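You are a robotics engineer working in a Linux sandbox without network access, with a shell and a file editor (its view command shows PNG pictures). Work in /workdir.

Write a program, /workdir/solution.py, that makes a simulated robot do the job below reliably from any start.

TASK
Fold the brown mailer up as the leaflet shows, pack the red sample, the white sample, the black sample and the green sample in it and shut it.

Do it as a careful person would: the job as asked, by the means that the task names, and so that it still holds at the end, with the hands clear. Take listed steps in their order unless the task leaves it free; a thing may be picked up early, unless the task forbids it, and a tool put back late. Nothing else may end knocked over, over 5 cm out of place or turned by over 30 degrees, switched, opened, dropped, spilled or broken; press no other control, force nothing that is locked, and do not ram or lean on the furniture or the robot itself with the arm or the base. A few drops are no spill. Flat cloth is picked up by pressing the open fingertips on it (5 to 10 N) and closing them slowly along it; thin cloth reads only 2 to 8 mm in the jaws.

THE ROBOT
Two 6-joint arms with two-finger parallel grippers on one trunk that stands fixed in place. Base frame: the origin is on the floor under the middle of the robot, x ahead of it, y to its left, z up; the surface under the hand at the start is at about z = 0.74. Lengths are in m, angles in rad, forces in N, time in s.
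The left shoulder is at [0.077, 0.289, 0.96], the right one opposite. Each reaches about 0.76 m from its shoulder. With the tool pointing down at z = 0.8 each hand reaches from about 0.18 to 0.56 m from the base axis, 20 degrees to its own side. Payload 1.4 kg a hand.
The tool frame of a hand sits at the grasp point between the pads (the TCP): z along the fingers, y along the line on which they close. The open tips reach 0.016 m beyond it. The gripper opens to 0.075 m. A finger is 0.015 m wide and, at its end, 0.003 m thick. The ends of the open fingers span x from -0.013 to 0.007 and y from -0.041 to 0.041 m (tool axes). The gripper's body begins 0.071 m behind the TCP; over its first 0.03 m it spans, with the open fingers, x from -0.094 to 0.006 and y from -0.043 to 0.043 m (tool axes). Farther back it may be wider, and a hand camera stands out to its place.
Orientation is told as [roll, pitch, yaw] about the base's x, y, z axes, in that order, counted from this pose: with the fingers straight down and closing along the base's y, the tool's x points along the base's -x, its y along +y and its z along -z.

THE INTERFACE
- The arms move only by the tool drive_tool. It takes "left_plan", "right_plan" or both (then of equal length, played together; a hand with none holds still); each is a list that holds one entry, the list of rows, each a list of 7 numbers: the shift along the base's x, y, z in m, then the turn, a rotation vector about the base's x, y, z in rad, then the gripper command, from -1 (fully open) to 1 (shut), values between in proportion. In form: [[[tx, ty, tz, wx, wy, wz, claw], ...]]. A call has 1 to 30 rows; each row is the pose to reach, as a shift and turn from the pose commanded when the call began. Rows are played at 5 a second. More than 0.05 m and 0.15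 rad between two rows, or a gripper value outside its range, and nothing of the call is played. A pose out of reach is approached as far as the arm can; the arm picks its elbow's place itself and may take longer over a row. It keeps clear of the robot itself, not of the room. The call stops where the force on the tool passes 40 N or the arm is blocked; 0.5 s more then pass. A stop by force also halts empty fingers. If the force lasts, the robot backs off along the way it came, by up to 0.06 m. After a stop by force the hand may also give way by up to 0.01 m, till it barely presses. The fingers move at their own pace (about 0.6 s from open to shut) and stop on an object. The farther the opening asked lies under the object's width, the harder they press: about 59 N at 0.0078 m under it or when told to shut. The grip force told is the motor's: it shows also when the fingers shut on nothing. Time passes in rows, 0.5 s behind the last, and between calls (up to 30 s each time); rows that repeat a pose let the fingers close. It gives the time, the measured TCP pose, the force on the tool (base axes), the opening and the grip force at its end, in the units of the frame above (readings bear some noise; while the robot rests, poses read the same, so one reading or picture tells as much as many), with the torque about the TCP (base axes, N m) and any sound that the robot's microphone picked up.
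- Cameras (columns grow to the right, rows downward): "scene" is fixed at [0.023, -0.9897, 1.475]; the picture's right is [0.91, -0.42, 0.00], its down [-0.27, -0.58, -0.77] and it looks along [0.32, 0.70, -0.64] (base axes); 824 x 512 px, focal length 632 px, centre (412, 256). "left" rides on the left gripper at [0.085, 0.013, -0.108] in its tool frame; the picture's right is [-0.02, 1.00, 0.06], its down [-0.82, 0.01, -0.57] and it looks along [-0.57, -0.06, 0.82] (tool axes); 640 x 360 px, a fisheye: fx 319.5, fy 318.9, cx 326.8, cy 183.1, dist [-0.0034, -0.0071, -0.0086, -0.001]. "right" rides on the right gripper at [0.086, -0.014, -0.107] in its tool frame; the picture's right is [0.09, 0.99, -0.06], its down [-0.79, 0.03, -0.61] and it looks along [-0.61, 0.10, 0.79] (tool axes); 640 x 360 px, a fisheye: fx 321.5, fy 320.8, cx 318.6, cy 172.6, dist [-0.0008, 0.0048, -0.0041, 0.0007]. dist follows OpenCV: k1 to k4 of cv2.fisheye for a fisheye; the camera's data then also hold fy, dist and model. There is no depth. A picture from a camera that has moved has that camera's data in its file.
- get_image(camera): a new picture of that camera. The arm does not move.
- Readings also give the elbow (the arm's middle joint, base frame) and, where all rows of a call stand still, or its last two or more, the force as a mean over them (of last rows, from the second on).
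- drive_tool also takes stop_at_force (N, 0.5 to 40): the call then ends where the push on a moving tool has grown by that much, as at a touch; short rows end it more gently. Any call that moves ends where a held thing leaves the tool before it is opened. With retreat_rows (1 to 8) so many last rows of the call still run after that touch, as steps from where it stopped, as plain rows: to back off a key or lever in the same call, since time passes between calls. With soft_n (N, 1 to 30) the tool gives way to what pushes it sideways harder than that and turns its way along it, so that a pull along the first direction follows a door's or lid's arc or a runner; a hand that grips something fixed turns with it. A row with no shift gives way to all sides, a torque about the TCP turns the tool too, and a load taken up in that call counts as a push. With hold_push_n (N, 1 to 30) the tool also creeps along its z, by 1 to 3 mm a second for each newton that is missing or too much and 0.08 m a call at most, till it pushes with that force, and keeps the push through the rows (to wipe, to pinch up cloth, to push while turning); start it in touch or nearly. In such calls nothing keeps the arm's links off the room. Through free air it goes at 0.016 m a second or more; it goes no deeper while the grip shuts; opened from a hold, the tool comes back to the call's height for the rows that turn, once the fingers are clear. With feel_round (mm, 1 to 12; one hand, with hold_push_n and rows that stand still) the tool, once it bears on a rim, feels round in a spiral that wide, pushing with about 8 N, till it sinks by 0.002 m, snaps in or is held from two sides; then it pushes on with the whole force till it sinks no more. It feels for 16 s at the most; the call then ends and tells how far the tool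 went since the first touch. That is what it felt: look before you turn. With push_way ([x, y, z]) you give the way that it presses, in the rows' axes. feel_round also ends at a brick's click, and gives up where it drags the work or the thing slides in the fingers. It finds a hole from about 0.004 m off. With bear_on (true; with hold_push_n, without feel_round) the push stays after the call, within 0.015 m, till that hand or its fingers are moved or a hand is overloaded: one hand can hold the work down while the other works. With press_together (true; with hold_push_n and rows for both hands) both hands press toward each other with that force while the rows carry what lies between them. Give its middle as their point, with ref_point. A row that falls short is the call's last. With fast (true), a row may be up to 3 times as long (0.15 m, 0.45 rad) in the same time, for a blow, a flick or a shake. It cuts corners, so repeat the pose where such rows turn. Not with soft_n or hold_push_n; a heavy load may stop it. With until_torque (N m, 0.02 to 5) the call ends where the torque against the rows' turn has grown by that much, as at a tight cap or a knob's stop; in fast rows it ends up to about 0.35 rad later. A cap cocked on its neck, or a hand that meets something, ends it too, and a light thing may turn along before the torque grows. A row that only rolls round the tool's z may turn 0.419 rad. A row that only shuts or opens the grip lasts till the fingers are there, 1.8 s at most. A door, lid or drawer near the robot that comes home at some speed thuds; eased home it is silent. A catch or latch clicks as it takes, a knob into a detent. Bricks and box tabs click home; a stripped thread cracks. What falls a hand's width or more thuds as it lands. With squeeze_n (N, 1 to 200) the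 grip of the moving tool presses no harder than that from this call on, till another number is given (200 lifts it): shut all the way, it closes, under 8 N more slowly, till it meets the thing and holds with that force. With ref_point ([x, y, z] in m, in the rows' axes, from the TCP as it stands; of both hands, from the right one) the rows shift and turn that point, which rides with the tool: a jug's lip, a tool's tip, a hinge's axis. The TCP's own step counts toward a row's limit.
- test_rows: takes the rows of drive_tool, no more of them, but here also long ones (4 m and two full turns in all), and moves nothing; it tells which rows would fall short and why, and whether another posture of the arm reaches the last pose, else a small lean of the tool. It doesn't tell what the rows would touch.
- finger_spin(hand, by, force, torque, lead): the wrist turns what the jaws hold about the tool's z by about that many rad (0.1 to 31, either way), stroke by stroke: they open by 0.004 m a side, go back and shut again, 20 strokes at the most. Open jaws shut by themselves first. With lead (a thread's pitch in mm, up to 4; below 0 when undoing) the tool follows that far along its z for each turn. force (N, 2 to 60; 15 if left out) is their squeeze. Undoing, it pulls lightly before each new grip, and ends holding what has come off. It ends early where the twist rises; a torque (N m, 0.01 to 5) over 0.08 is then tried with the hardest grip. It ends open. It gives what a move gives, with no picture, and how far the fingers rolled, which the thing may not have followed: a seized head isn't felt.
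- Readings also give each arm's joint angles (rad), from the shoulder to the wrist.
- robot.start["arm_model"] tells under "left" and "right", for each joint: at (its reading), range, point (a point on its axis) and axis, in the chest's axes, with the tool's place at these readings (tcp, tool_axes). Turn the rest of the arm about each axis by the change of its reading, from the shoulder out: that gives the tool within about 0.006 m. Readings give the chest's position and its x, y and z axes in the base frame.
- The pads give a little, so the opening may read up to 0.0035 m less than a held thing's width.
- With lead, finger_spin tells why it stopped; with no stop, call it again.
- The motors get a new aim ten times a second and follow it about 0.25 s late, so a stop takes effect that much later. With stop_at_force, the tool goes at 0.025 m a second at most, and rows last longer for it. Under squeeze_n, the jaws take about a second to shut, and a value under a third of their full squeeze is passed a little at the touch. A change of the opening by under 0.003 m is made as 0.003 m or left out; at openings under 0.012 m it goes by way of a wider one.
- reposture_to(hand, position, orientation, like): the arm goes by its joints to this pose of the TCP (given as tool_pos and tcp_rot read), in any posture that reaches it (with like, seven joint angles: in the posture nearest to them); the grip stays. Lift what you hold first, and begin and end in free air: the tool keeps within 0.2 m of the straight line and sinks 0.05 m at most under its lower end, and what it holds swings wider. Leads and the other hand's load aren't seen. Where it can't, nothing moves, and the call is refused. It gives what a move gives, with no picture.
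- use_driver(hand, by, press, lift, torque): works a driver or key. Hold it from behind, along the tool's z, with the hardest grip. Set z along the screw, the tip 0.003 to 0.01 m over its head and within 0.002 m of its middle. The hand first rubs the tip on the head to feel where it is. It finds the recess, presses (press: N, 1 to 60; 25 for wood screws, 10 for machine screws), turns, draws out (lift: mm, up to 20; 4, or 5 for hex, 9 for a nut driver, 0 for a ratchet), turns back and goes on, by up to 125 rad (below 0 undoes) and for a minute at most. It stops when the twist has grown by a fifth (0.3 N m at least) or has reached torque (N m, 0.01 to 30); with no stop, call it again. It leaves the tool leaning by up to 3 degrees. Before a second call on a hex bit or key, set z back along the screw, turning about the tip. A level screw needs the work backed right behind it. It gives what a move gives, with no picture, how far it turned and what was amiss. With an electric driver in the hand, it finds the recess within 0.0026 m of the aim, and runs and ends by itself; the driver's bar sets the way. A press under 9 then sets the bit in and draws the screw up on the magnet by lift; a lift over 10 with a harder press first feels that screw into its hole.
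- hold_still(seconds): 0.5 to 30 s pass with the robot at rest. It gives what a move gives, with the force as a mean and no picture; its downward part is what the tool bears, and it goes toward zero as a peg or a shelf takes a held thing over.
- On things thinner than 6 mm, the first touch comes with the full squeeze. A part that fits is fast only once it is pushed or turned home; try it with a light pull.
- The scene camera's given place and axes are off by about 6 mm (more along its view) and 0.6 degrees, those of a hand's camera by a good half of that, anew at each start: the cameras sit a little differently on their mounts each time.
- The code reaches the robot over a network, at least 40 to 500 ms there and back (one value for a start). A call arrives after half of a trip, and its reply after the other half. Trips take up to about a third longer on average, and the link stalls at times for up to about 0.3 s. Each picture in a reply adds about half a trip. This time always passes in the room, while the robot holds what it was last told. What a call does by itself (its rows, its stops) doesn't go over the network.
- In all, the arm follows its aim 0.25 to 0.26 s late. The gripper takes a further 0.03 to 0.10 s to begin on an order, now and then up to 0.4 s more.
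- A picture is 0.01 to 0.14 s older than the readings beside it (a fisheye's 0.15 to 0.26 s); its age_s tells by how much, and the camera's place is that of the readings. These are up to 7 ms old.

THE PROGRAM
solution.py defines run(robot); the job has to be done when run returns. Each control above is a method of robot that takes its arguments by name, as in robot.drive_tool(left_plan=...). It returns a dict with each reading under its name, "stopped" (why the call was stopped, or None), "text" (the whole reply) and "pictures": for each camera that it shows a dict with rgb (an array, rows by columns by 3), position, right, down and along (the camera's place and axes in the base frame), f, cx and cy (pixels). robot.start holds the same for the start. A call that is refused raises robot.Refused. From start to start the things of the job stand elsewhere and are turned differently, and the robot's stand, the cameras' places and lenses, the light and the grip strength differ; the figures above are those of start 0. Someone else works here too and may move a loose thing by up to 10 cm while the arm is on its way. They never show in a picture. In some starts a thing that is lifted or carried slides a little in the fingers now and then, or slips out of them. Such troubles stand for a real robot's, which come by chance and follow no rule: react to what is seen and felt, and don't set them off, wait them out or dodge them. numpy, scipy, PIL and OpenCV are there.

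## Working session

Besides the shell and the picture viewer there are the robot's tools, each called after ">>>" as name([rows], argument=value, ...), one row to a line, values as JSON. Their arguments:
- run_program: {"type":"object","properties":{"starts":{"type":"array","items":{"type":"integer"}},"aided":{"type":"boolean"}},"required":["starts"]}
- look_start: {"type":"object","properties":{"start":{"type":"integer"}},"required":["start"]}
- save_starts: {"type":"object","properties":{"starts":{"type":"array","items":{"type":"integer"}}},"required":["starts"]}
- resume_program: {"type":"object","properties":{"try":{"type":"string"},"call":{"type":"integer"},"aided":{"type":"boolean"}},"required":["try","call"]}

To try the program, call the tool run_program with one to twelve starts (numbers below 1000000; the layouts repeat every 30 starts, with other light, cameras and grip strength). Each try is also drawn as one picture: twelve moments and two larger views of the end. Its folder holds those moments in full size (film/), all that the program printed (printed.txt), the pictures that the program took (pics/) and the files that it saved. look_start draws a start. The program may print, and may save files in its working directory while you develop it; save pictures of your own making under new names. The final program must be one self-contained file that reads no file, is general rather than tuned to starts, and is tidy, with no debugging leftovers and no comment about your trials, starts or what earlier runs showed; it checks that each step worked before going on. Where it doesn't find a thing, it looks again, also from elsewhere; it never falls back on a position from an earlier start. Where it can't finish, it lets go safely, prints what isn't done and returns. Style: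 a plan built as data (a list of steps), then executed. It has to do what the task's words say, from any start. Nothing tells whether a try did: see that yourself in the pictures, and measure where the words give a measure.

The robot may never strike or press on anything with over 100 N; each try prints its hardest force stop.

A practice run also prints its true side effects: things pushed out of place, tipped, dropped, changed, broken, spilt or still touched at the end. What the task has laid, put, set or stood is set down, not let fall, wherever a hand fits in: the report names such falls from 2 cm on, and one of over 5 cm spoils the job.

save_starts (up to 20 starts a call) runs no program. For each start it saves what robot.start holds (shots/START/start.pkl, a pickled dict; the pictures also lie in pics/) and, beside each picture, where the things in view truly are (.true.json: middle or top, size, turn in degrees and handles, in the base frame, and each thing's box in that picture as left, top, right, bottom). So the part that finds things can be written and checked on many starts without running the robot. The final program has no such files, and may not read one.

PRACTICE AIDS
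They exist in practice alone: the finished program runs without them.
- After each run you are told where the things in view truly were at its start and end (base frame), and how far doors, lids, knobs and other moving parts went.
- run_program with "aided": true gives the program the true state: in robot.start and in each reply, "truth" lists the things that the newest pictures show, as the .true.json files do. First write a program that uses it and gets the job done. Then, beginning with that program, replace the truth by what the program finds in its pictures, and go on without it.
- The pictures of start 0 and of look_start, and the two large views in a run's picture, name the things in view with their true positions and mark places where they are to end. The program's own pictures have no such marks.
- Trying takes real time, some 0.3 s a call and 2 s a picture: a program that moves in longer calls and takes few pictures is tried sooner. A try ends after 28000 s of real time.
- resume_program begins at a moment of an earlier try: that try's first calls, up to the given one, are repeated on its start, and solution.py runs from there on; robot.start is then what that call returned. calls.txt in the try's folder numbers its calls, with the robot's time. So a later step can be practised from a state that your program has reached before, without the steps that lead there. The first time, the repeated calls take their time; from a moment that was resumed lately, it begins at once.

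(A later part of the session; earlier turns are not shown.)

```bash
cd /workdir; python3 -c "
from PIL import Image
W=Image.new('RGB',(824*2,512*3))
for i,s in enumerate([7,9,12,19,11,13]):
    W.paste(Image.open(f'shots/{s}/pics/000_scene.png'),(824*(i%2),512*(i//2)))
W.save('tmp/b.png')
import json,pickle
for s in range(20,30):
    T={}
    for c in ['scene','left','right']:
        for t in json.load(open(f'shots/{s}/pics/000_{c}.true.json'))['things']: T[t['name']]=t
    m=T['brown mailer']
    print(s,m['centre'],m['size'],m['yaw'],[ (k[:2],T[k]['centre'][:2],T[k]['yaw']) for k in T if 'sample' in k],[T[k]['size'] for k in T if 'sample' in k][0])
for s in range(30):
    d=pickle.load(open(f'shots/{s}/start.pkl','rb'))
    print(s,d['pictures']['scene']['position'],d['pictures']['scene']['f'],d['left_tool_pos'],d['right_tool_pos'],d['chest position'])
"; python3 -c "import mujoco" ; python3 -c "import matplotlib"; python3 -c "import numba"; which gcc g++ cc; python3 -c "import cv2,scipy,numpy; print(cv2.__version__,scipy.__version__,numpy.__version__)"
```

```text
20 [0.36, -0.091, 0.732] [0.206, 0.128, 0.003] -94.0 [('re', [0.654, 0.041], 7.0), ('wh', [0.482, -0.351], -74.0), ('bl', [0.443, -0.503], 165.0), ('gr', [0.549, 0.252], -143.0)] [0.062, 0.042, 0.018]
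21 [0.388, 0.018, 0.742] [0.206, 0.128, 0.003] -107.0 [('re', [0.43, 0.331], -162.0), ('wh', [0.278, -0.354], -44.0), ('bl', [0.31, -0.26], 48.0), ('gr', [0.304, 0.377], 18.0)] [0.062, 0.042, 0.018]
22 [0.438, 0.112, 0.741] [0.206, 0.128, 0.003] -90.0 [('re', [0.373, -0.223], -97.0), ('wh', [0.584, 0.371], 128.0), ('bl', [0.458, -0.318], 105.0), ('gr', [0.392, 0.497], 27.0)] [0.062, 0.042, 0.018]
23 [0.413, -0.149, 0.733] [0.206, 0.128, 0.003] -95.0 [('re', [0.235, -0.424], -61.0), ('wh', [0.422, 0.15], -126.0), ('bl', [0.365, -0.461], 137.0), ('gr', [0.397, 0.32], -171.0)] [0.062, 0.042, 0.018]
24 [0.372, 0.151, 0.738] [0.206, 0.128, 0.003] -93.0 [('re', [0.58, 0.446], 89.0), ('wh', [0.516, -0.102], 59.0), ('bl', [0.414, -0.187], 12.0), ('gr', [0.313, 0.452], 160.0)] [0.062, 0.042, 0.018]
25 [0.404, 0.026, 0.739] [0.206, 0.128, 0.003] -59.0 [('re', [0.368, -0.313], -40.0), ('wh', [0.414, 0.471], -147.0), ('bl', [0.499, 0.374], -89.0), ('gr', [0.516, -0.257], 64.0)] [0.062, 0.042, 0.018]
26 [0.41, 0.069, 0.738] [0.206, 0.128, 0.003] -92.0 [('re', [0.392, 0.388], 0.0), ('wh', [0.592, 0.298], -43.0), ('bl', [0.585, -0.261], -169.0), ('gr', [0.493, -0.345], 89.0)] [0.062, 0.042, 0.018]
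27 [0.318, 0.076, 0.741] [0.206, 0.128, 0.003] -95.0 [('re', [0.45, -0.268], 125.0), ('wh', [0.537, -0.25], 138.0), ('bl', [0.246, 0.377], 110.0), ('gr', [0.59, 0.256], -99.0)] [0.062, 0.042, 0.018]
28 [0.426, 0.133, 0.745] [0.206, 0.128, 0.003] -63.0 [('re', [0.328, -0.205], 43.0), ('wh', [0.324, 0.448], 8.0), ('bl', [0.508, 0.382], -175.0), ('gr', [0.461, -0.163], 118.0)] [0.062, 0.042, 0.018]
29 [0.364, -0.054, 0.741] [0.206, 0.128, 0.003] -109.0 [('re', [0.36, 0.29], -40.0), ('wh', [0.448, -0.325], 101.0), ('bl', [0.307, -0.392], 29.0), ('gr', [0.46, 0.297], -121.0)] [0.062, 0.042, 0.018]
0 [ 0.023  -0.9897  1.475 ] 632.3 [0.3173, 0.109, 0.9516] [0.3297, -0.2177, 0.952] [-0.0001, 0.0001, 0.96]
1 [ 0.0584 -0.8287  1.3759] 703.4 [0.2959, 0.1568, 0.9897] [0.2696, -0.047, 1.0003] [-0.0, -0.0, 0.9599]
2 [ 0.1485 -1.3349  1.8815] 703.4 [0.3373, 0.2031, 0.952] [0.3238, -0.0803, 0.9521] [0.0001, 0.0001, 0.9599]
3 [-0.1807  0.9582  2.1757] 703.4 [0.3615, 0.1636, 0.9444] [0.2908, -0.165, 1.0208] [-0.0001, -0.0, 0.9598]
4 [ 0.1341 -0.8312  1.4031] 690.8 [0.3405, 0.1988, 0.9743] [0.262, -0.0734, 0.9816] [0.0002, -0.0001, 0.9602]
5 [0.1319 0.5046 1.7099] 438.8 [0.2556, 0.4741, 1.0101] [0.2687, -0.4552, 0.9571] [0.0001, -0.0001, 0.96]
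6 [ 0.0094 -0.8313  1.5407] 703.4 [0.2705, 0.0366, 0.9507] [0.3004, -0.2554, 0.9498] [-0.0001, 0.0001, 0.9601]
7 [-0.2412  0.4563  1.5441] 640.0 [0.3201, 0.1017, 0.9571] [0.2595, -0.4714, 0.9564] [-0.0001, -0.0, 0.96]
8 [ 0.105  -0.8362  1.4542] 703.4 [0.3083, 0.1264, 0.9582] [0.3088, -0.1272, 0.9587] [-0.0, -0.0, 0.9599]
9 [ 0.2648 -1.0871  1.7132] 703.4 [0.3291, 0.2205, 0.9872] [0.3195, -0.1028, 0.9532] [-0.0, 0.0, 0.9602]
10 [ 0.1397 -0.9515  1.9545] 703.4 [0.3579, 0.4808, 0.9494] [0.3206, -0.224, 0.95] [-0.0001, -0.0001, 0.96]
11 [-0.2449  0.7712  2.227 ] 703.4 [0.3144, 0.0989, 0.9563] [0.3399, -0.2024, 0.9557] [-0.0001, -0.0, 0.96]
12 [-0.3106 -1.3177  1.8632] 703.4 [0.2588, 0.2997, 0.9821] [0.2735, 0.002, 0.9512] [-0.0001, -0.0, 0.9599]
13 [ 0.2176 -0.9794  1.4031] 703.4 [0.2547, 0.097, 1.018] [0.2965, -0.1573, 0.9722] [0.0001, -0.0002, 0.96]
14 [ 0.0844 -0.754   1.5315] 689.6 [0.2744, 0.1899, 1.0194] [0.2648, -0.0652, 1.0047] [-0.0, -0.0, 0.9599]
15 [ 0.0895 -0.9239  1.4143] 651.4 [0.3164, 0.1102, 0.9599] [0.3072, -0.1291, 0.9556] [-0.0, 0.0001, 0.9597]
16 [ 0.0934 -1.0165  1.6693] 703.4 [0.2807, 0.2791, 1.0276] [0.2724, -0.0052, 0.9564] [-0.0002, 0.0, 0.9601]
17 [-0.0592 -1.0423  1.6772] 703.4 [0.3012, 0.1435, 0.9685] [0.3163, -0.105, 0.9447] [-0.0001, -0.0, 0.9598]
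18 [ 0.1516 -0.9014  1.5224] 685.3 [0.2702, 0.0422, 0.9426] [0.2808, -0.1808, 1.0077] [-0.0001, -0.0, 0.9599]
19 [ 0.1965 -1.0162  1.444 ] 586.9 [0.2813, 0.4338, 0.9928] [0.2887, -0.1692, 0.9899] [-0.0001, 0.0001, 0.96]
20 [-0.2741 -0.9797  2.2996] 703.4 [0.3747, 0.451, 0.941] [0.2159, -0.5133, 0.9942] [0.0, 0.0001, 0.96]
21 [ 0.1817 -0.7701  1.5884] 499.5 [0.3044, 0.1272, 0.9556] [0.3603, -0.1622, 0.9529] [-0.0001, 0.0001, 0.96]
22 [ 0.1158 -0.7465  1.4587] 703.4 [0.3319, 0.2165, 0.9985] [0.3245, -0.0796, 0.9509] [-0.0, -0.0001, 0.96]
23 [ 0.0552 -0.9718  1.4076] 642.0 [0.2739, 0.0178, 0.944] [0.3742, -0.3153, 0.9435] [-0.0, 0.0, 0.9599]
24 [-0.0275 -1.0809  1.5426] 703.4 [0.3222, 0.3364, 0.9486] [0.2695, -0.035, 0.9478] [0.0, 0.0002, 0.9599]
25 [ 0.1702 -0.9143  1.1167] 703.4 [0.3082, 0.1381, 0.9836] [0.3255, -0.0799, 0.9492] [0.0, -0.0001, 0.96]
26 [ 0.1376 -0.9231  1.8739] 703.4 [0.3403, 0.2, 0.9488] [0.2744, -0.4437, 1.0125] [-0.0, -0.0, 0.9599]
27 [ 0.1485 -1.0881  1.7062] 703.4 [0.356, 0.1745, 0.951] [0.3245, -0.0723, 0.9506] [-0.0001, 0.0001, 0.9601]
28 [ 0.0695 -0.7955  1.4541] 703.4 [0.2864, 0.2708, 1.015] [0.2739, -0.0149, 0.9553] [-0.0, -0.0002, 0.9601]
29 [-0.0455 -0.861   1.3998] 703.4 [0.3129, 0.1148, 0.9514] [0.3523, -0.1779, 0.9508] [-0.0, -0.0001, 0.9599]
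4.12.0 1.16.1 2.3.5Traceback (most recent call last):
  File "<string>", line 1, in <module>
    import matplotlib
ModuleNotFoundError: No module named 'matplotlib'
Traceback (most recent call last):
  File "<string>", line 1, in <module>
    import numba
ModuleNotFoundError: No module named 'numba'
which: no gcc in (/usr/local/sbin:/usr/local/bin:/usr/sbin:/usr/bin:/sbin:/bin)
which: no g++ in (/usr/local/sbin:/usr/local/bin:/usr/sbin:/usr/bin:/sbin:/bin)
which: no cc in (/usr/local/sbin:/usr/local/bin:/usr/sbin:/usr/bin:/sbin:/bin)
```

View /workdir/tmp/b.png

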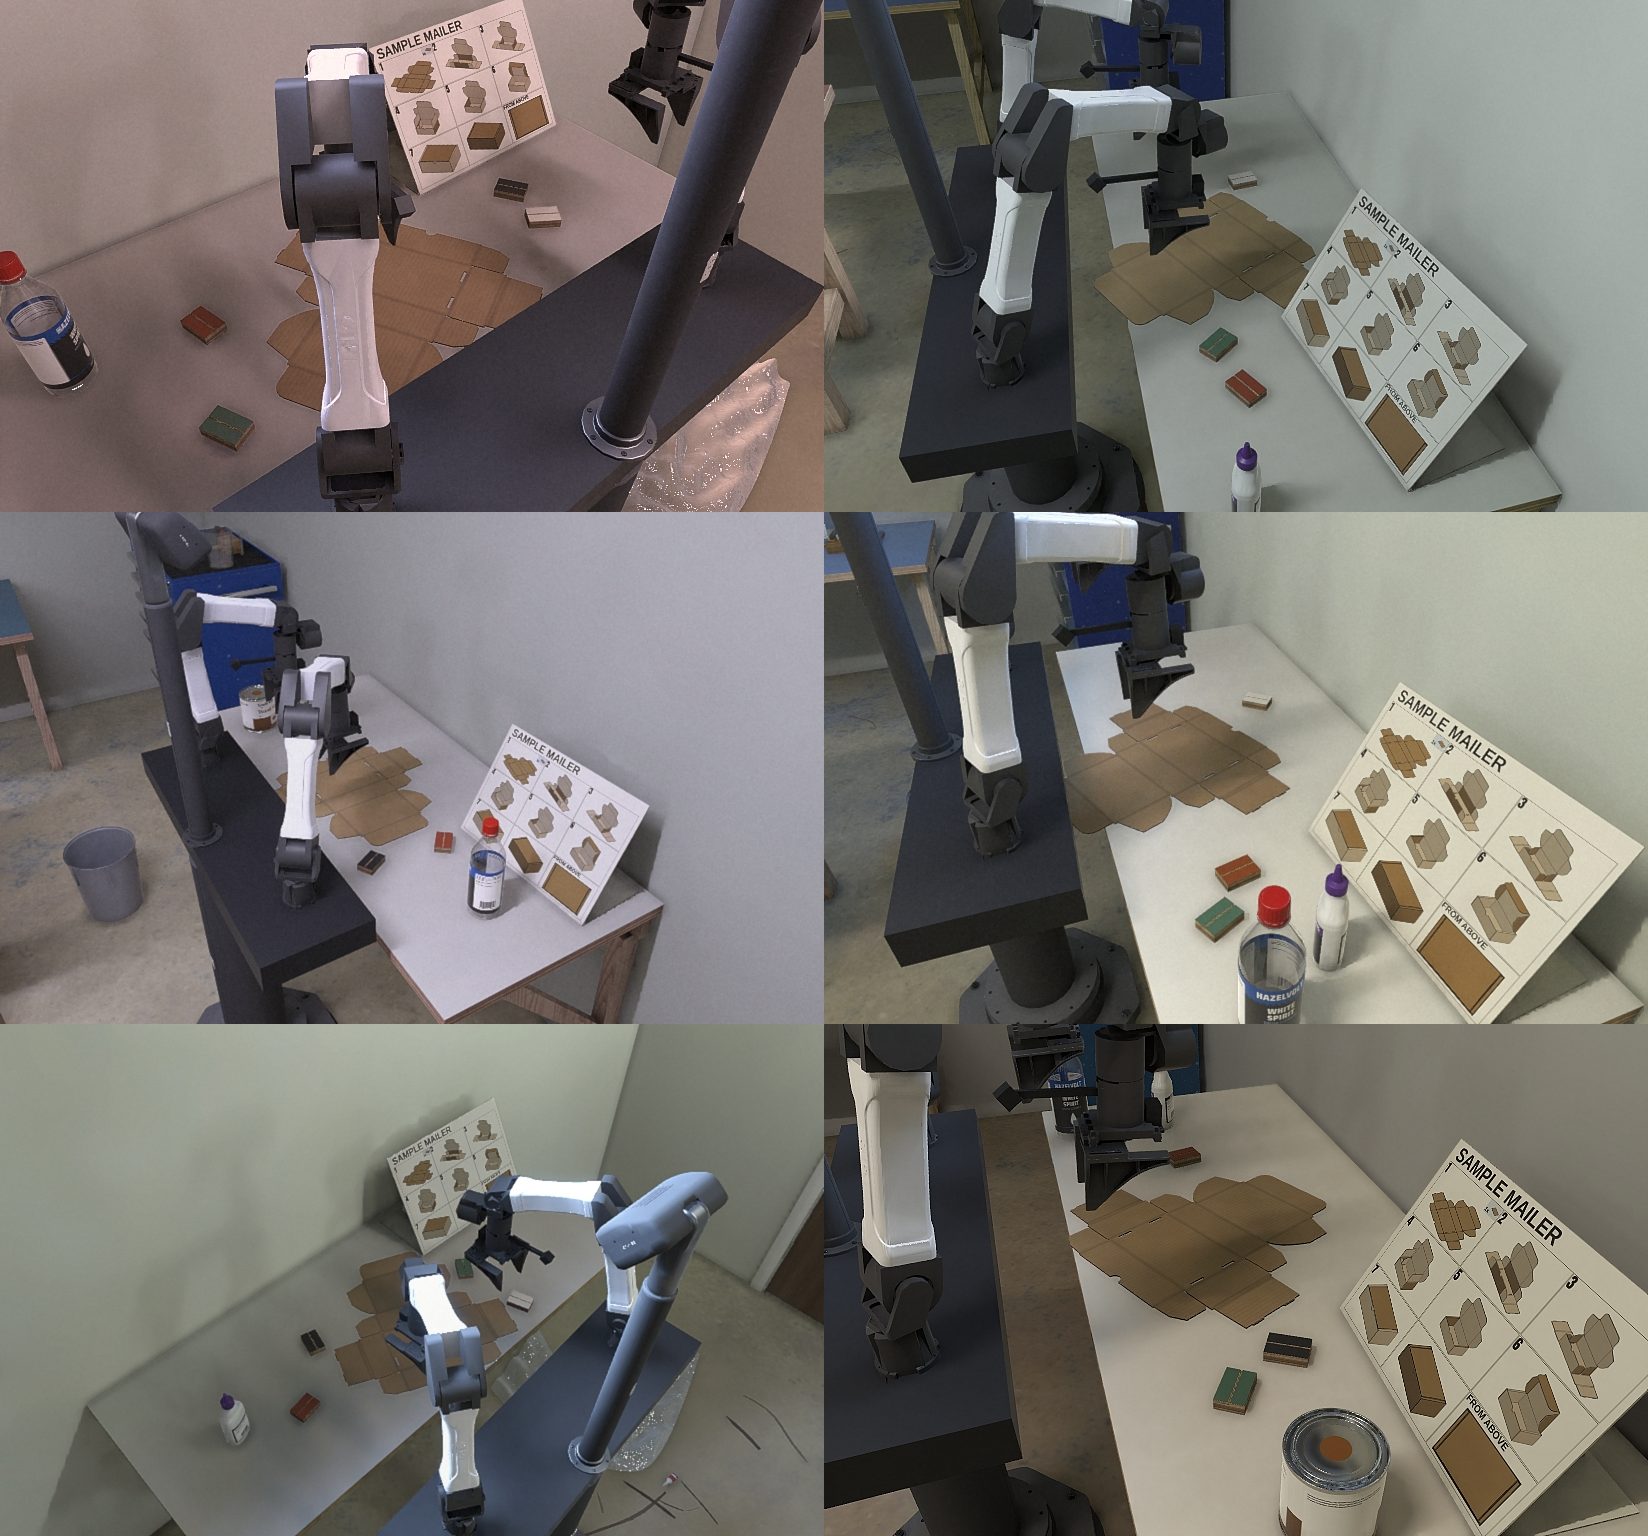

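```bash
cd /workdir; python3 -c "import mujoco; print(mujoco.__version__)"; python3 -c "
import importlib.metadata as m
for d in m.distributions(): print(d.metadata['Name'], d.version)"; python3 -c "
from PIL import Image
W=Image.new('RGB',(640*2,360*3))
for i,s in enumerate([0,8,13]):
    W.paste(Image.open(f'shots/{s}/pics/000_left.png'),(0,360*i))
    W.paste(Image.open(f'shots/{s}/pics/000_right.png'),(640,360*i))
W.save('tmp/b.png')
im=Image.open('shots/13/pics/000_scene.png').crop((160,0,520,340)); im=im.resize((im.width*4,im.height*4),Image.LANCZOS); im.save('tmp/a.png')
"
```

```text
3.10.0
opencv-python-headless 4.12.0.88
PyOpenGL 3.1.10
scipy 1.16.1
pillow 12.3.0
fsspec 2024.12.0
numpy 2.3.5
absl-py 2.2.2
glfw 2.10.0
mujoco 3.10.0
etils 1.12.0
typing_extensions 4.15.0
importlib_resources 6.4.4
zipp 3.21.0
```

View /workdir/tmp/b.png

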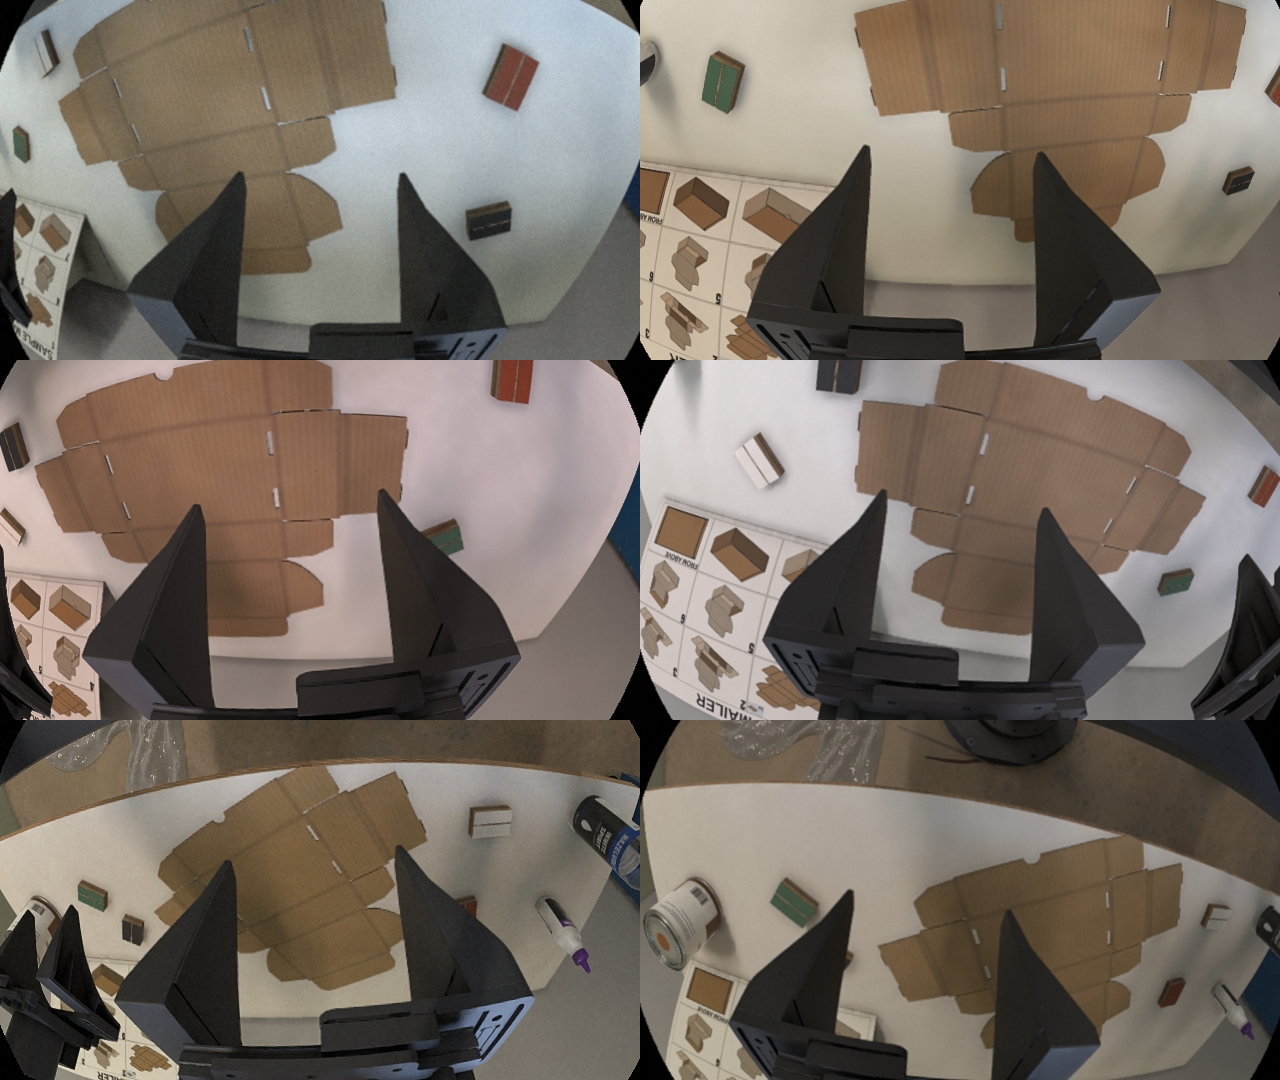

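View /workdir/tmp/a.png

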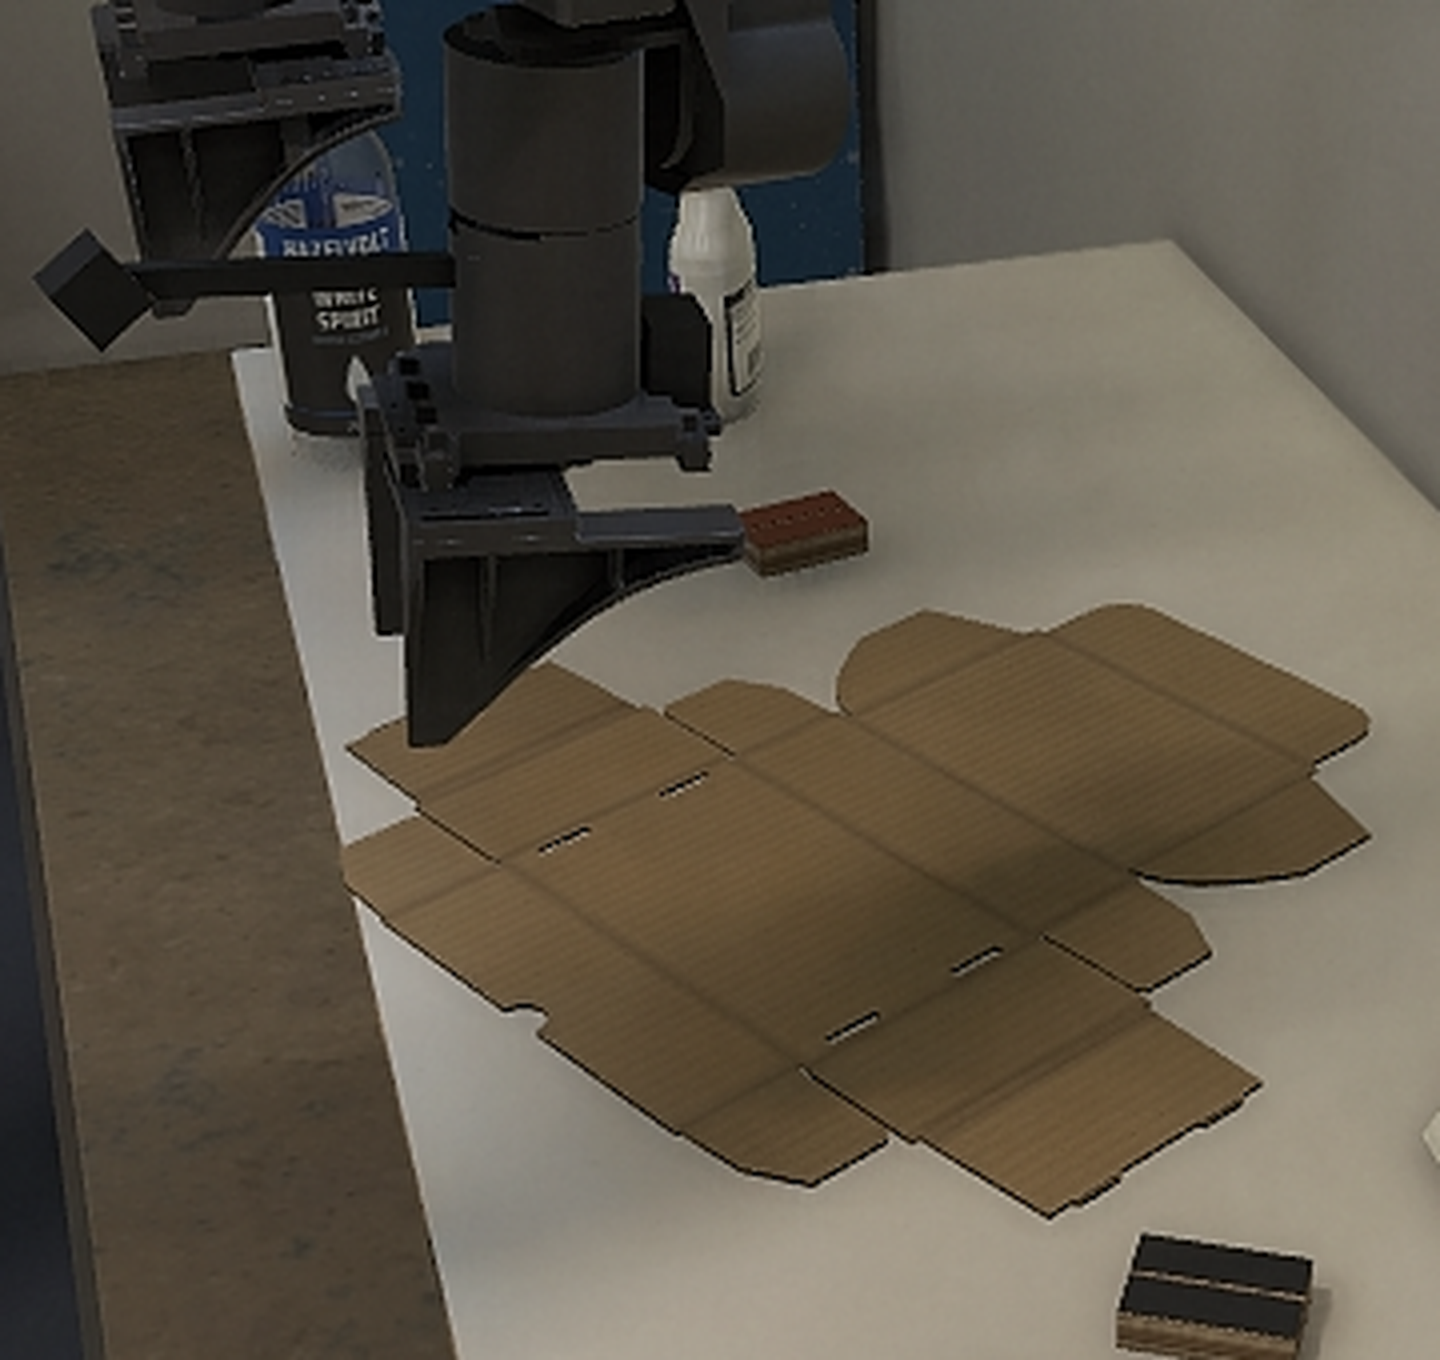

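```bash
cd /workdir; cat > tmp/geo.py <<'E'
import json,numpy as np,collections
A=collections.defaultdict(list)
for s in range(30):
    T={}
    for c in ['scene','left','right']:
        for t in json.load(open(f'shots/{s}/pics/000_{c}.true.json'))['things']: T[t['name']]=t
    m=T['brown mailer']; c=np.array(m['centre'])
    try:
        u=np.array(T['brown mailer left inner wall']['centre'])-np.array(T['brown mailer right inner wall']['centre'])
    except KeyError: 
        a=np.radians(m['yaw']+180); u=np.array([np.cos(a),np.sin(a),0])
    u[2]=0;u/=np.linalg.norm(u); R=np.array([np.cross(u,[0,0,1]),u,[0,0,1]])
    for k,t in T.items():
        if 'mailer' not in k:
            if 'sample' not in k: print(s,t)
            continue
        for f in ['centre','pivot','top']:
            if f in t: A[k,f].append(R@(np.array(t[f])-c))
        if 'handles' in t: A[k,'handle'].append(R@(np.array(t['handles'][0])-c))
        if 'axis' in t: A[k,'axis'].append(R@np.array(t['axis'])/1000)
        if 'now' in t: A[k,'now'].append(np.array([t['now']/1000]))
        if 'foot_top_z' in t: A[k,'ft'].append(np.array(t['foot_top_z'])-c[2])
np.set_printoptions(precision=1,suppress=True)
for k in sorted(A): print(k,len(A[k]),np.mean(A[k],0)*1000,np.std(A[k],0)*1000)
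E
python3 tmp/geo.py
```

```text
5 {'name': 'white spirit bottle', 'centre': [0.42, 0.53, 0.87], 'size': [0.076, 0.076, 0.247], 'yaw': 30.0, 'tilt': 0, 'foot_top_z': [0.747, 0.993], 'box': [652, 218, 685, 277]}
5 {'name': 'leaflet', 'centre': [0.7, -0.399, 0.88], 'size': [0.42, 0.193, 0.265], 'yaw': -97.0, 'tilt': 0, 'foot_top_z': [0.747, 1.012], 'box': [138, 252, 448, 447]}
20 {'name': 'white spirit bottle', 'centre': [0.37, -0.67, 0.853], 'size': [0.076, 0.076, 0.247], 'yaw': -7.0, 'tilt': 0, 'foot_top_z': [0.73, 0.977], 'box': [104, 106, 225, 296]}
('brown mailer', 'centre') 30 [0. 0. 0.] [0. 0. 0.]
('brown mailer', 'ft') 30 [-1.6  1.4] [0.5 0.5]
('brown mailer back wall', 'axis') 11 [-0. -1.  0.] [0. 0. 0.]
('brown mailer back wall', 'centre') 11 [96.  -0.1  0. ] [0.3 0.5 0. ]
('brown mailer back wall', 'now') 11 [0.] [0.]
('brown mailer back wall', 'pivot') 11 [64.1  0.1  0. ] [0.4 0.6 0. ]
('brown mailer front wall', 'axis') 20 [0. 1. 0.] [0. 0. 0.]
('brown mailer front wall', 'centre') 20 [-95.2   0.3   0. ] [0.4 0.6 0. ]
('brown mailer front wall', 'now') 20 [0.] [0.]
('brown mailer front wall', 'pivot') 20 [-64.   0.   0.] [0.3 0.5 0. ]
('brown mailer inside', 'top') 30 [4.  0.  1.4] [0.2 0.5 0.5]
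('brown mailer left back ear', 'axis') 18 [ 1. -0.  0.] [0. 0. 0.]
('brown mailer left back ear', 'centre') 18 [ 94.4 128.6   0. ] [0.5 0.5 0. ]
('brown mailer left back ear', 'handle') 18 [ 90.4 151.9   0. ] [0.5 0.5 0. ]
('brown mailer left back ear', 'now') 18 [0.] [0.]
('brown mailer left back ear', 'pivot') 18 [96.3 99.8  0. ] [0.4 0.5 0. ]
('brown mailer left front ear', 'axis') 23 [ 1. -0.  0.] [0. 0. 0.]
('brown mailer left front ear', 'centre') 23 [-94.  128.6   0. ] [0.5 0.5 0. ]
('brown mailer left front ear', 'handle') 23 [-90.  152.1   0. ] [0.6 0.5 0. ]
('brown mailer left front ear', 'now') 23 [0.] [0.]
('brown mailer left front ear', 'pivot') 23 [-96.  100.1   0. ] [0.5 0.4 0. ]
('brown mailer left inner wall', 'axis') 24 [1. 0. 0.] [0. 0. 0.]
('brown mailer left inner wall', 'centre') 24 [  0.1 204.2   0. ] [0.5 0.5 0. ]
('brown mailer left inner wall', 'handle') 24 [  0.  227.5   0. ] [0.5 0.6 0. ]
('brown mailer left inner wall', 'now') 24 [0.] [0.]
('brown mailer left inner wall', 'pivot') 24 [ -0.  173.1   0. ] [0.5 0.4 0. ]
('brown mailer left lid wing', 'axis') 5 [ 1. -0.  0.] [0. 0. 0.]
('brown mailer left lid wing', 'centre') 5 [191.  115.5   0. ] [0.5 0.8 0. ]
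('brown mailer left lid wing', 'handle') 5 [204.2 137.8   0. ] [0.4 0.9 0. ]
('brown mailer left lid wing', 'now') 5 [0.] [0.]
('brown mailer left lid wing', 'pivot') 5 [187.7  91.7   0. ] [0.6 0.8 0. ]
('brown mailer left outer wall', 'axis') 26 [ 1. -0.  0.] [0. 0. 0.]
('brown mailer left outer wall', 'centre') 26 [  0.2 135.    0. ] [0.5 0.4 0. ]
('brown mailer left outer wall', 'now') 26 [0.] [0.]
('brown mailer left outer wall', 'pivot') 26 [  0.  103.3   0. ] [0.5 0.5 0. ]
('brown mailer left wall top', 'axis') 27 [1. 0. 0.] [0. 0. 0.]
('brown mailer left wall top', 'centre') 27 [  0.2 169.9   0. ] [0.6 0.4 0. ]
('brown mailer left wall top', 'now') 27 [0.] [0.]
('brown mailer left wall top', 'pivot') 27 [  0.2 166.3   0. ] [0.6 0.5 0. ]
('brown mailer lid', 'axis') 4 [-0. -1.  0.] [0. 0. 0.]
('brown mailer lid', 'centre') 4 [189.4  -0.3   0. ] [0.5 0.8 0. ]
('brown mailer lid', 'now') 4 [0.] [0.]
('brown mailer lid', 'pivot') 4 [127.1  -0.1   0. ] [0.4 0.8 0. ]
('brown mailer right back ear', 'axis') 18 [-1.  0.  0.] [0. 0. 0.]
('brown mailer right back ear', 'centre') 18 [  94.3 -128.6    0. ] [0.6 0.6 0. ]
('brown mailer right back ear', 'handle') 18 [  90.2 -152.     0. ] [0.7 0.5 0. ]
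('brown mailer right back ear', 'now') 18 [0.] [0.]
('brown mailer right back ear', 'pivot') 18 [ 96.3 -99.9   0. ] [0.5 0.5 0. ]
('brown mailer right front ear', 'axis') 26 [-1. -0.  0.] [0. 0. 0.]
('brown mailer right front ear', 'centre') 26 [ -94.3 -128.5    0. ] [0.5 0.6 0. ]
('brown mailer right front ear', 'handle') 26 [ -90.4 -151.8    0. ] [0.4 0.5 0. ]
('brown mailer right front ear', 'now') 26 [0.] [0.]
('brown mailer right front ear', 'pivot') 26 [-96.2 -99.7   0. ] [0.3 0.6 0. ]
('brown mailer right inner wall', 'axis') 26 [-1.  0.  0.] [0. 0. 0.]
('brown mailer right inner wall', 'centre') 26 [  -0.1 -204.1    0. ] [0.6 0.4 0. ]
('brown mailer right inner wall', 'handle') 26 [  -0.1 -227.4    0. ] [0.7 0.4 0. ]
('brown mailer right inner wall', 'now') 26 [0.] [0.]
('brown mailer right inner wall', 'pivot') 26 [  -0. -173.    0.] [0.6 0.4 0. ]
('brown mailer right lid wing', 'axis') 6 [-1.  0.  0.] [0. 0. 0.]
('brown mailer right lid wing', 'centre') 6 [ 190.5 -115.7    0. ] [0.7 1.1 0. ]
('brown mailer right lid wing', 'handle') 6 [ 204.2 -138.2    0. ] [1.1 1.2 0. ]
('brown mailer right lid wing', 'now') 6 [0.] [0.]
('brown mailer right lid wing', 'pivot') 6 [187.7 -92.2   0. ] [0.6 0.9 0. ]
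('brown mailer right outer wall', 'axis') 29 [-1.  0.  0.] [0. 0. 0.]
('brown mailer right outer wall', 'centre') 29 [  -0.1 -134.9    0. ] [0.5 0.4 0. ]
('brown mailer right outer wall', 'now') 29 [0.] [0.]
('brown mailer right outer wall', 'pivot') 29 [  -0.1 -103.3    0. ] [0.6 0.4 0. ]
('brown mailer right wall top', 'axis') 27 [-1.  0.  0.] [0. 0. 0.]
('brown mailer right wall top', 'centre') 27 [  -0.1 -170.     0. ] [0.7 0.4 0. ]
('brown mailer right wall top', 'now') 27 [0.] [0.]
('brown mailer right wall top', 'pivot') 27 [  -0.1 -166.1    0. ] [0.7 0.4 0. ]
('brown mailer tuck flap', 'axis') 4 [-0. -1.  0.] [0. 0. 0.]
('brown mailer tuck flap', 'centre') 4 [279.9  -0.8   0. ] [0.3 1.5 0. ]
('brown mailer tuck flap', 'handle') 4 [299.9  -0.7   0. ] [0.5 1.4 0. ]
('brown mailer tuck flap', 'now') 4 [0.] [0.]
('brown mailer tuck flap', 'pivot') 4 [251.5  -0.7   0. ] [0.5 1.5 0. ]
```

```bash
cd /workdir; mkdir -p dev; cat > dev/util.py <<'E'
import json,numpy as np,pickle,cv2
def proj(cam,P):
    P=np.asarray(P,float); d=P-np.asarray(cam['position'])
    x=d@np.asarray(cam['right']); y=d@np.asarray(cam['down']); z=d@np.asarray(cam['along'])
    if cam.get('model')=='fisheye':
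        r=np.hypot(x,y)+1e-12; th=np.arctan2(r,z); k=cam['dist']
        td=th*(1+k[0]*th**2+k[1]*th**4+k[2]*th**6+k[3]*th**8)
        return np.stack([cam['cx']+cam['f']*td*x/r,cam['cy']+cam['fy']*td*y/r],-1)
    return np.stack([cam['cx']+cam['f']*x/z,cam['cy']+cam['f']*y/z],-1)
def truth(s):
    T={}
    for c in ['scene','left','right']:
        for t in json.load(open(f'/workdir/shots/{s}/pics/000_{c}.true.json'))['things']: T[t['name']]=t
    return T
def pose(s):
    T=truth(s); m=T['brown mailer']; c=np.array(m['centre'])
    try:
        u=np.array(T['brown mailer left inner wall']['centre'])-np.array(T['brown mailer right inner wall']['centre'])
    except KeyError: 
        a=np.radians(m['yaw']+180); u=np.array([np.cos(a),np.sin(a),0])
    u[2]=0;u/=np.linalg.norm(u); R=np.array([np.cross(u,[0,0,1]),u,[0,0,1]]).T
    return c,R
def start(s): return pickle.load(open(f'/workdir/shots/{s}/start.pkl','rb'))
E
cat > tmp/rect.py <<'E'
import sys; sys.path.insert(0,'dev')
from util import *
out=[]
for s,cn in [(13,'scene'),(8,'left'),(22,'scene'),(8,'right')]:
    c,R=pose(s); cam=start(s)['pictures'][cn]
    X,Y=np.meshgrid(np.arange(330,-150,-0.625),np.arange(260,-260,-0.625),indexing='ij')
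    P=c+(np.stack([X,Y,0*X+1.5],-1)/1000)@R.T
    uv=proj(cam,P).astype(np.float32)
    out.append(cv2.remap(cam['rgb'],uv[...,0],uv[...,1],cv2.INTER_CUBIC))
cv2.imwrite('tmp/a.png',np.vstack([np.hstack(out[:2]),np.hstack(out[2:])])[...,::-1])
E
python3 tmp/rect.py
```

```text
(no output)
```

View /workdir/tmp/a.png

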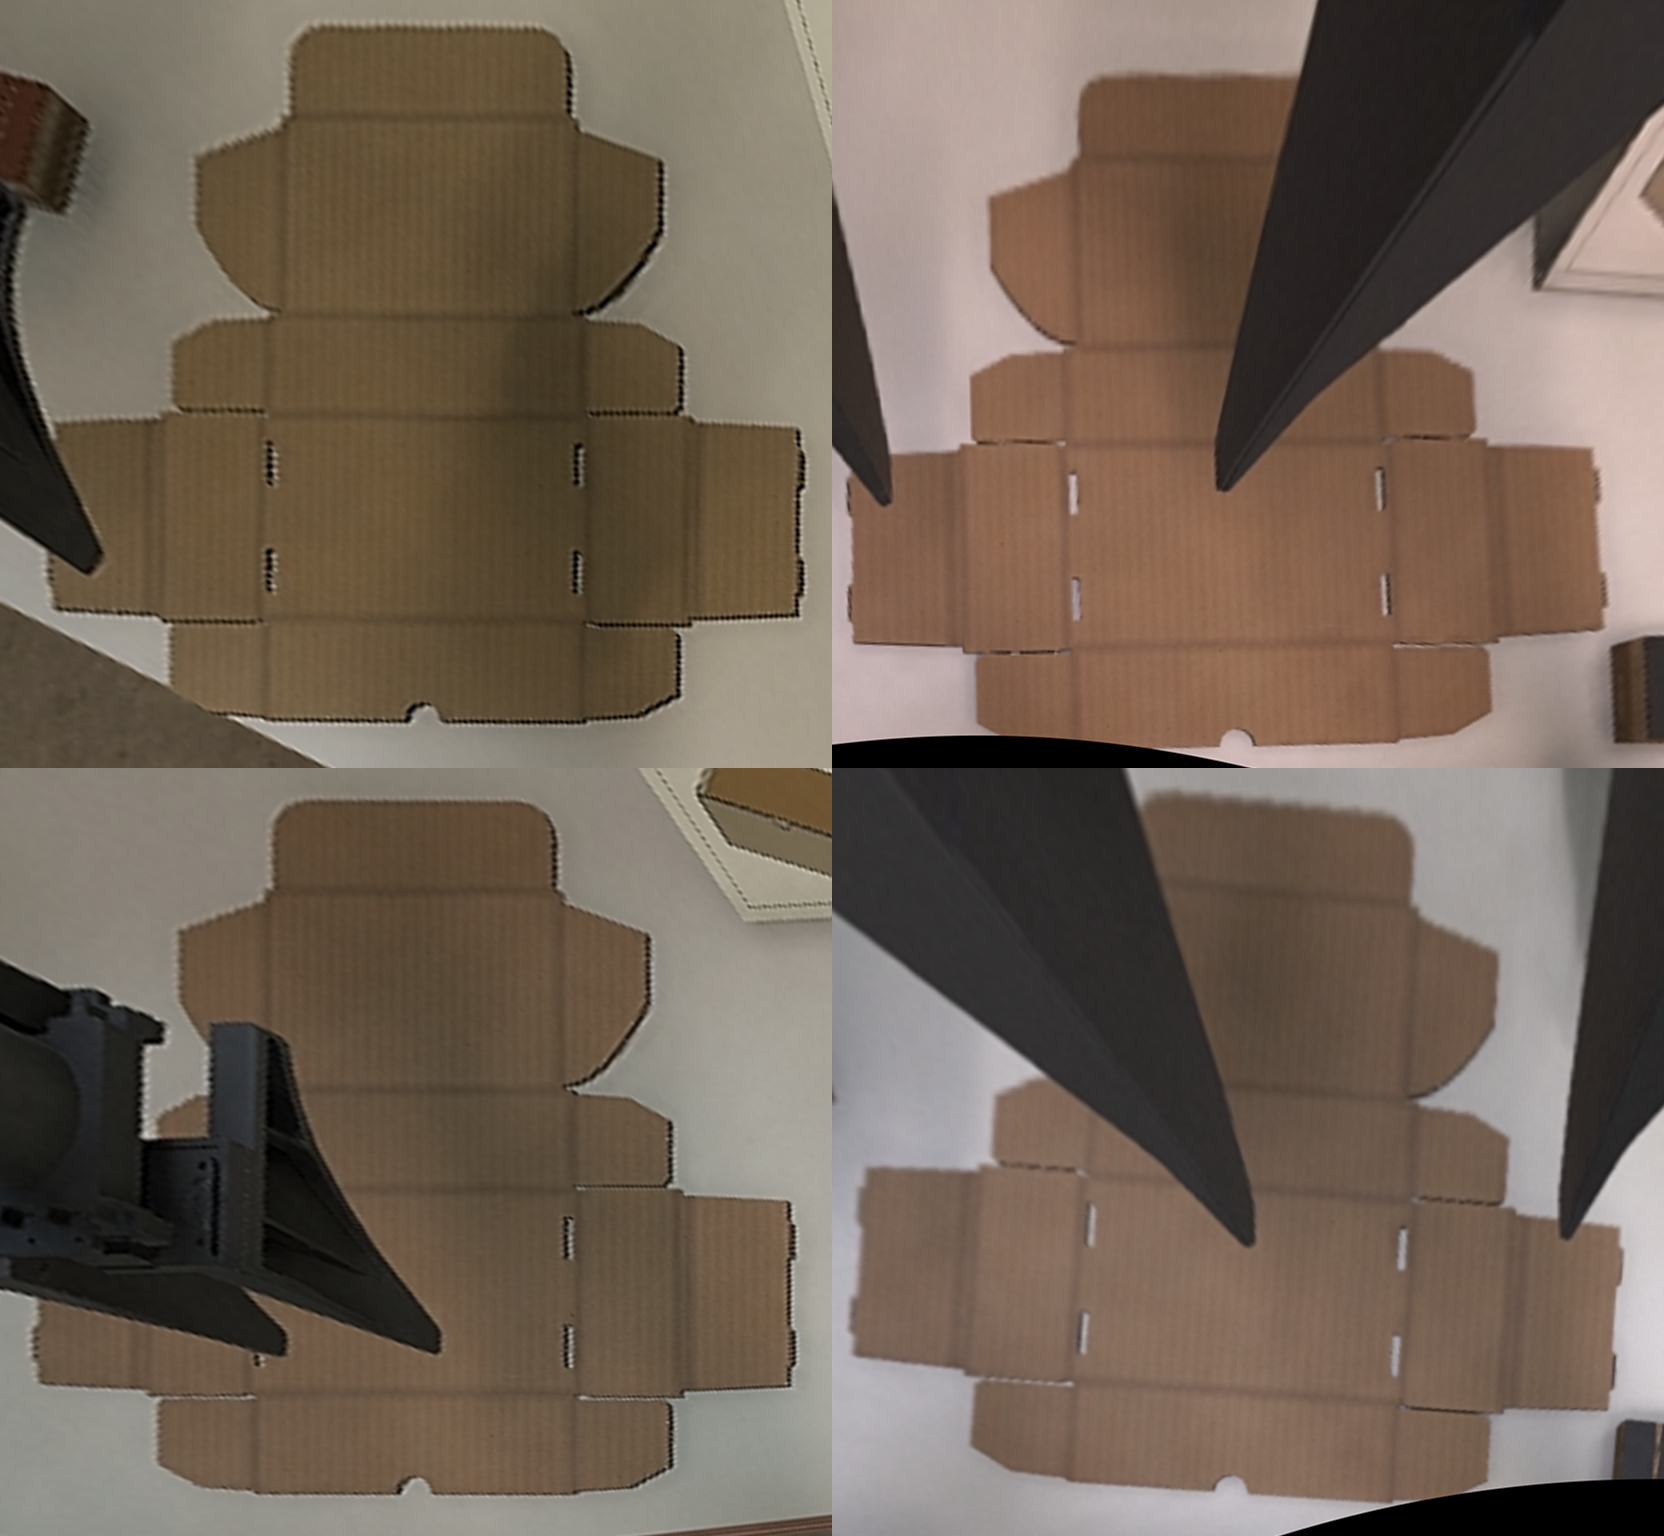

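```bash
cd /workdir; cat > dev/base0.py <<'E'
import numpy as np, pickle, time, cv2
from scipy.spatial.transform import Rotation as Rot
R0=np.diag([-1.,1.,-1.])
def rv(v): return Rot.from_rotvec(np.asarray(v,float)).as_matrix()
def logR(R): return Rot.from_matrix(R).as_rotvec()
def rpy(r=0,p=0,y=0): return Rot.from_euler('xyz',[r,p,y],degrees=True).as_matrix()@R0
def claw(w): return float(np.clip(1-2*w/0.075,-1,1))
class Bot:
    def __init__(s,robot):
        s.r=robot; s.last=robot.start; s.log=[]; s.cmd={}
        for h in ('left','right'):
            p,R=s.read(h); s.cmd[h]=[p,R,robot.start[h+'_opening']]
        s.rec('start',robot.start)
    def read(s,h): return np.array(s.last[h+'_tool_pos']),Rot.from_euler('xyz',s.last[h+'_tcp_rot']).as_matrix()@R0
    def rec(s,tag,o):
        d=dict(o); d['tag']=tag; d['cmd']={h:[np.copy(x) for x in v] for h,v in s.cmd.items()}; d['wall']=time.time(); s.log.append(d)
    def save(s): pickle.dump(s.log,open('log.pkl','wb'))
    def pic(s,cam,tag=''):
        o=s.r.get_image(camera=cam); d=dict(s.last); d.update(o); s.rec('pic '+tag,d); return o
    def go(s,left=None,right=None,v=0.15,w=0.6,hold=0,tag='',**kw):
        W={h:(x if isinstance(x,list) else [x]) for h,x in (('left',left),('right',right)) if x is not None}
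        n=max(len(x) for x in W.values()); cur={h:s.cmd[h] for h in W}; rows={h:[] for h in W}
        for i in range(n):
            nxt={}
            for h in W:
                t=W[h][min(i,len(W[h])-1)]; nxt[h]=[np.array(t[k],float) if t[k] is not None else cur[h][k] for k in range(3)]
            m=max(1,*[int(np.ceil(max(np.linalg.norm(nxt[h][0]-cur[h][0])/(v/5),np.linalg.norm(logR(nxt[h][1]@cur[h][1].T))/(w/5))-1e-6)) for h in W])
            for h in W:
                a,b=cur[h],nxt[h]; d=logR(b[1]@a[1].T)
                rows[h]+=[[a[0]+(b[0]-a[0])*k/m,rv(d*k/m)@a[1],b[2]] for k in range(1,m+1)]
            cur=nxt
        for h in W: rows[h]+=[rows[h][-1]]*hold
        N=len(rows[h])
        for i in range(0,N,30):
            plans={h+'_plan':[[[*map(float,p-s.cmd[h][0]),*map(float,logR(R@s.cmd[h][1].T)),claw(g)] for p,R,g in rows[h][i:i+30]]] for h in W}
            o=s.r.drive_tool(**plans,**kw); s.last=o
            for h in W: s.cmd[h]=rows[h][i:i+30][-1]
            s.rec('go '+tag,o)
            if o['stopped']:
                print('STOPPED',tag,o['stopped']); break
        return o
    def show(s,h,tag=''):
        p,R=s.read(h); np.set_printoptions(precision=1,suppress=True,linewidth=200)
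        print(tag,h,'t%.1f'%s.last['time_s'],'pos',p*1000,'err',(p-s.cmd[h][0])*1000,'rot',np.degrees(logR(R@s.cmd[h][1].T)),'F',np.array(s.last[h+'_ft_force']),'op %.1f'%(s.last[h+'_opening']*1000))
def run(robot):
    b=Bot(robot)
    try: main(b)
    finally: b.save()
E
cat > dev/e1.py <<'E'
def main(b):
    print([t['name'] for t in b.r.start['truth']] if isinstance(b.r.start['truth'],list) else b.r.start['truth'])
    rng=np.random.default_rng(0)
    park={'left':([0.28,0.42,0.98],rpy(),0.075),'right':([0.28,-0.36,1.02],rpy(),0.075)}
    o=b.go(**park); print(o['text']); print(o.keys())
    o=b.pic('scene'); print(o['text']); print(o.keys())
    for h,sg in (('left',1),('right',-1)):
        for i in range(16):
            yaw=rng.uniform(-120,30)*sg
            R=rv([*rng.uniform(-.35,.35,2),0])@rpy(0,rng.uniform(-5,20),yaw)
            d=R@np.array([-.35,0,.93]); tgt=np.array([0.40,0.03*sg,0.748])+[*rng.uniform(-.05,.05,2),0]
            cam=tgt-d*rng.uniform(.22,.32); p=cam-R@np.array([.085,0,-.108])
            b.go(**{h:(p,R,0.075 if i%4 else 0.0)},hold=1); b.show(h,i); b.pic(h)
            t=b.last['text']; print([l for l in t.split('\n') if not l.startswith(('left_','right_','chest','time'))])
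        b.go(**{h:park[h]})
    o=b.r.test_rows(left_plan=[[[0.5,0,0,0,0,0,0]]]); print(o)
E
cat dev/base0.py dev/e1.py > solution.py
```

```text
(no output)
```

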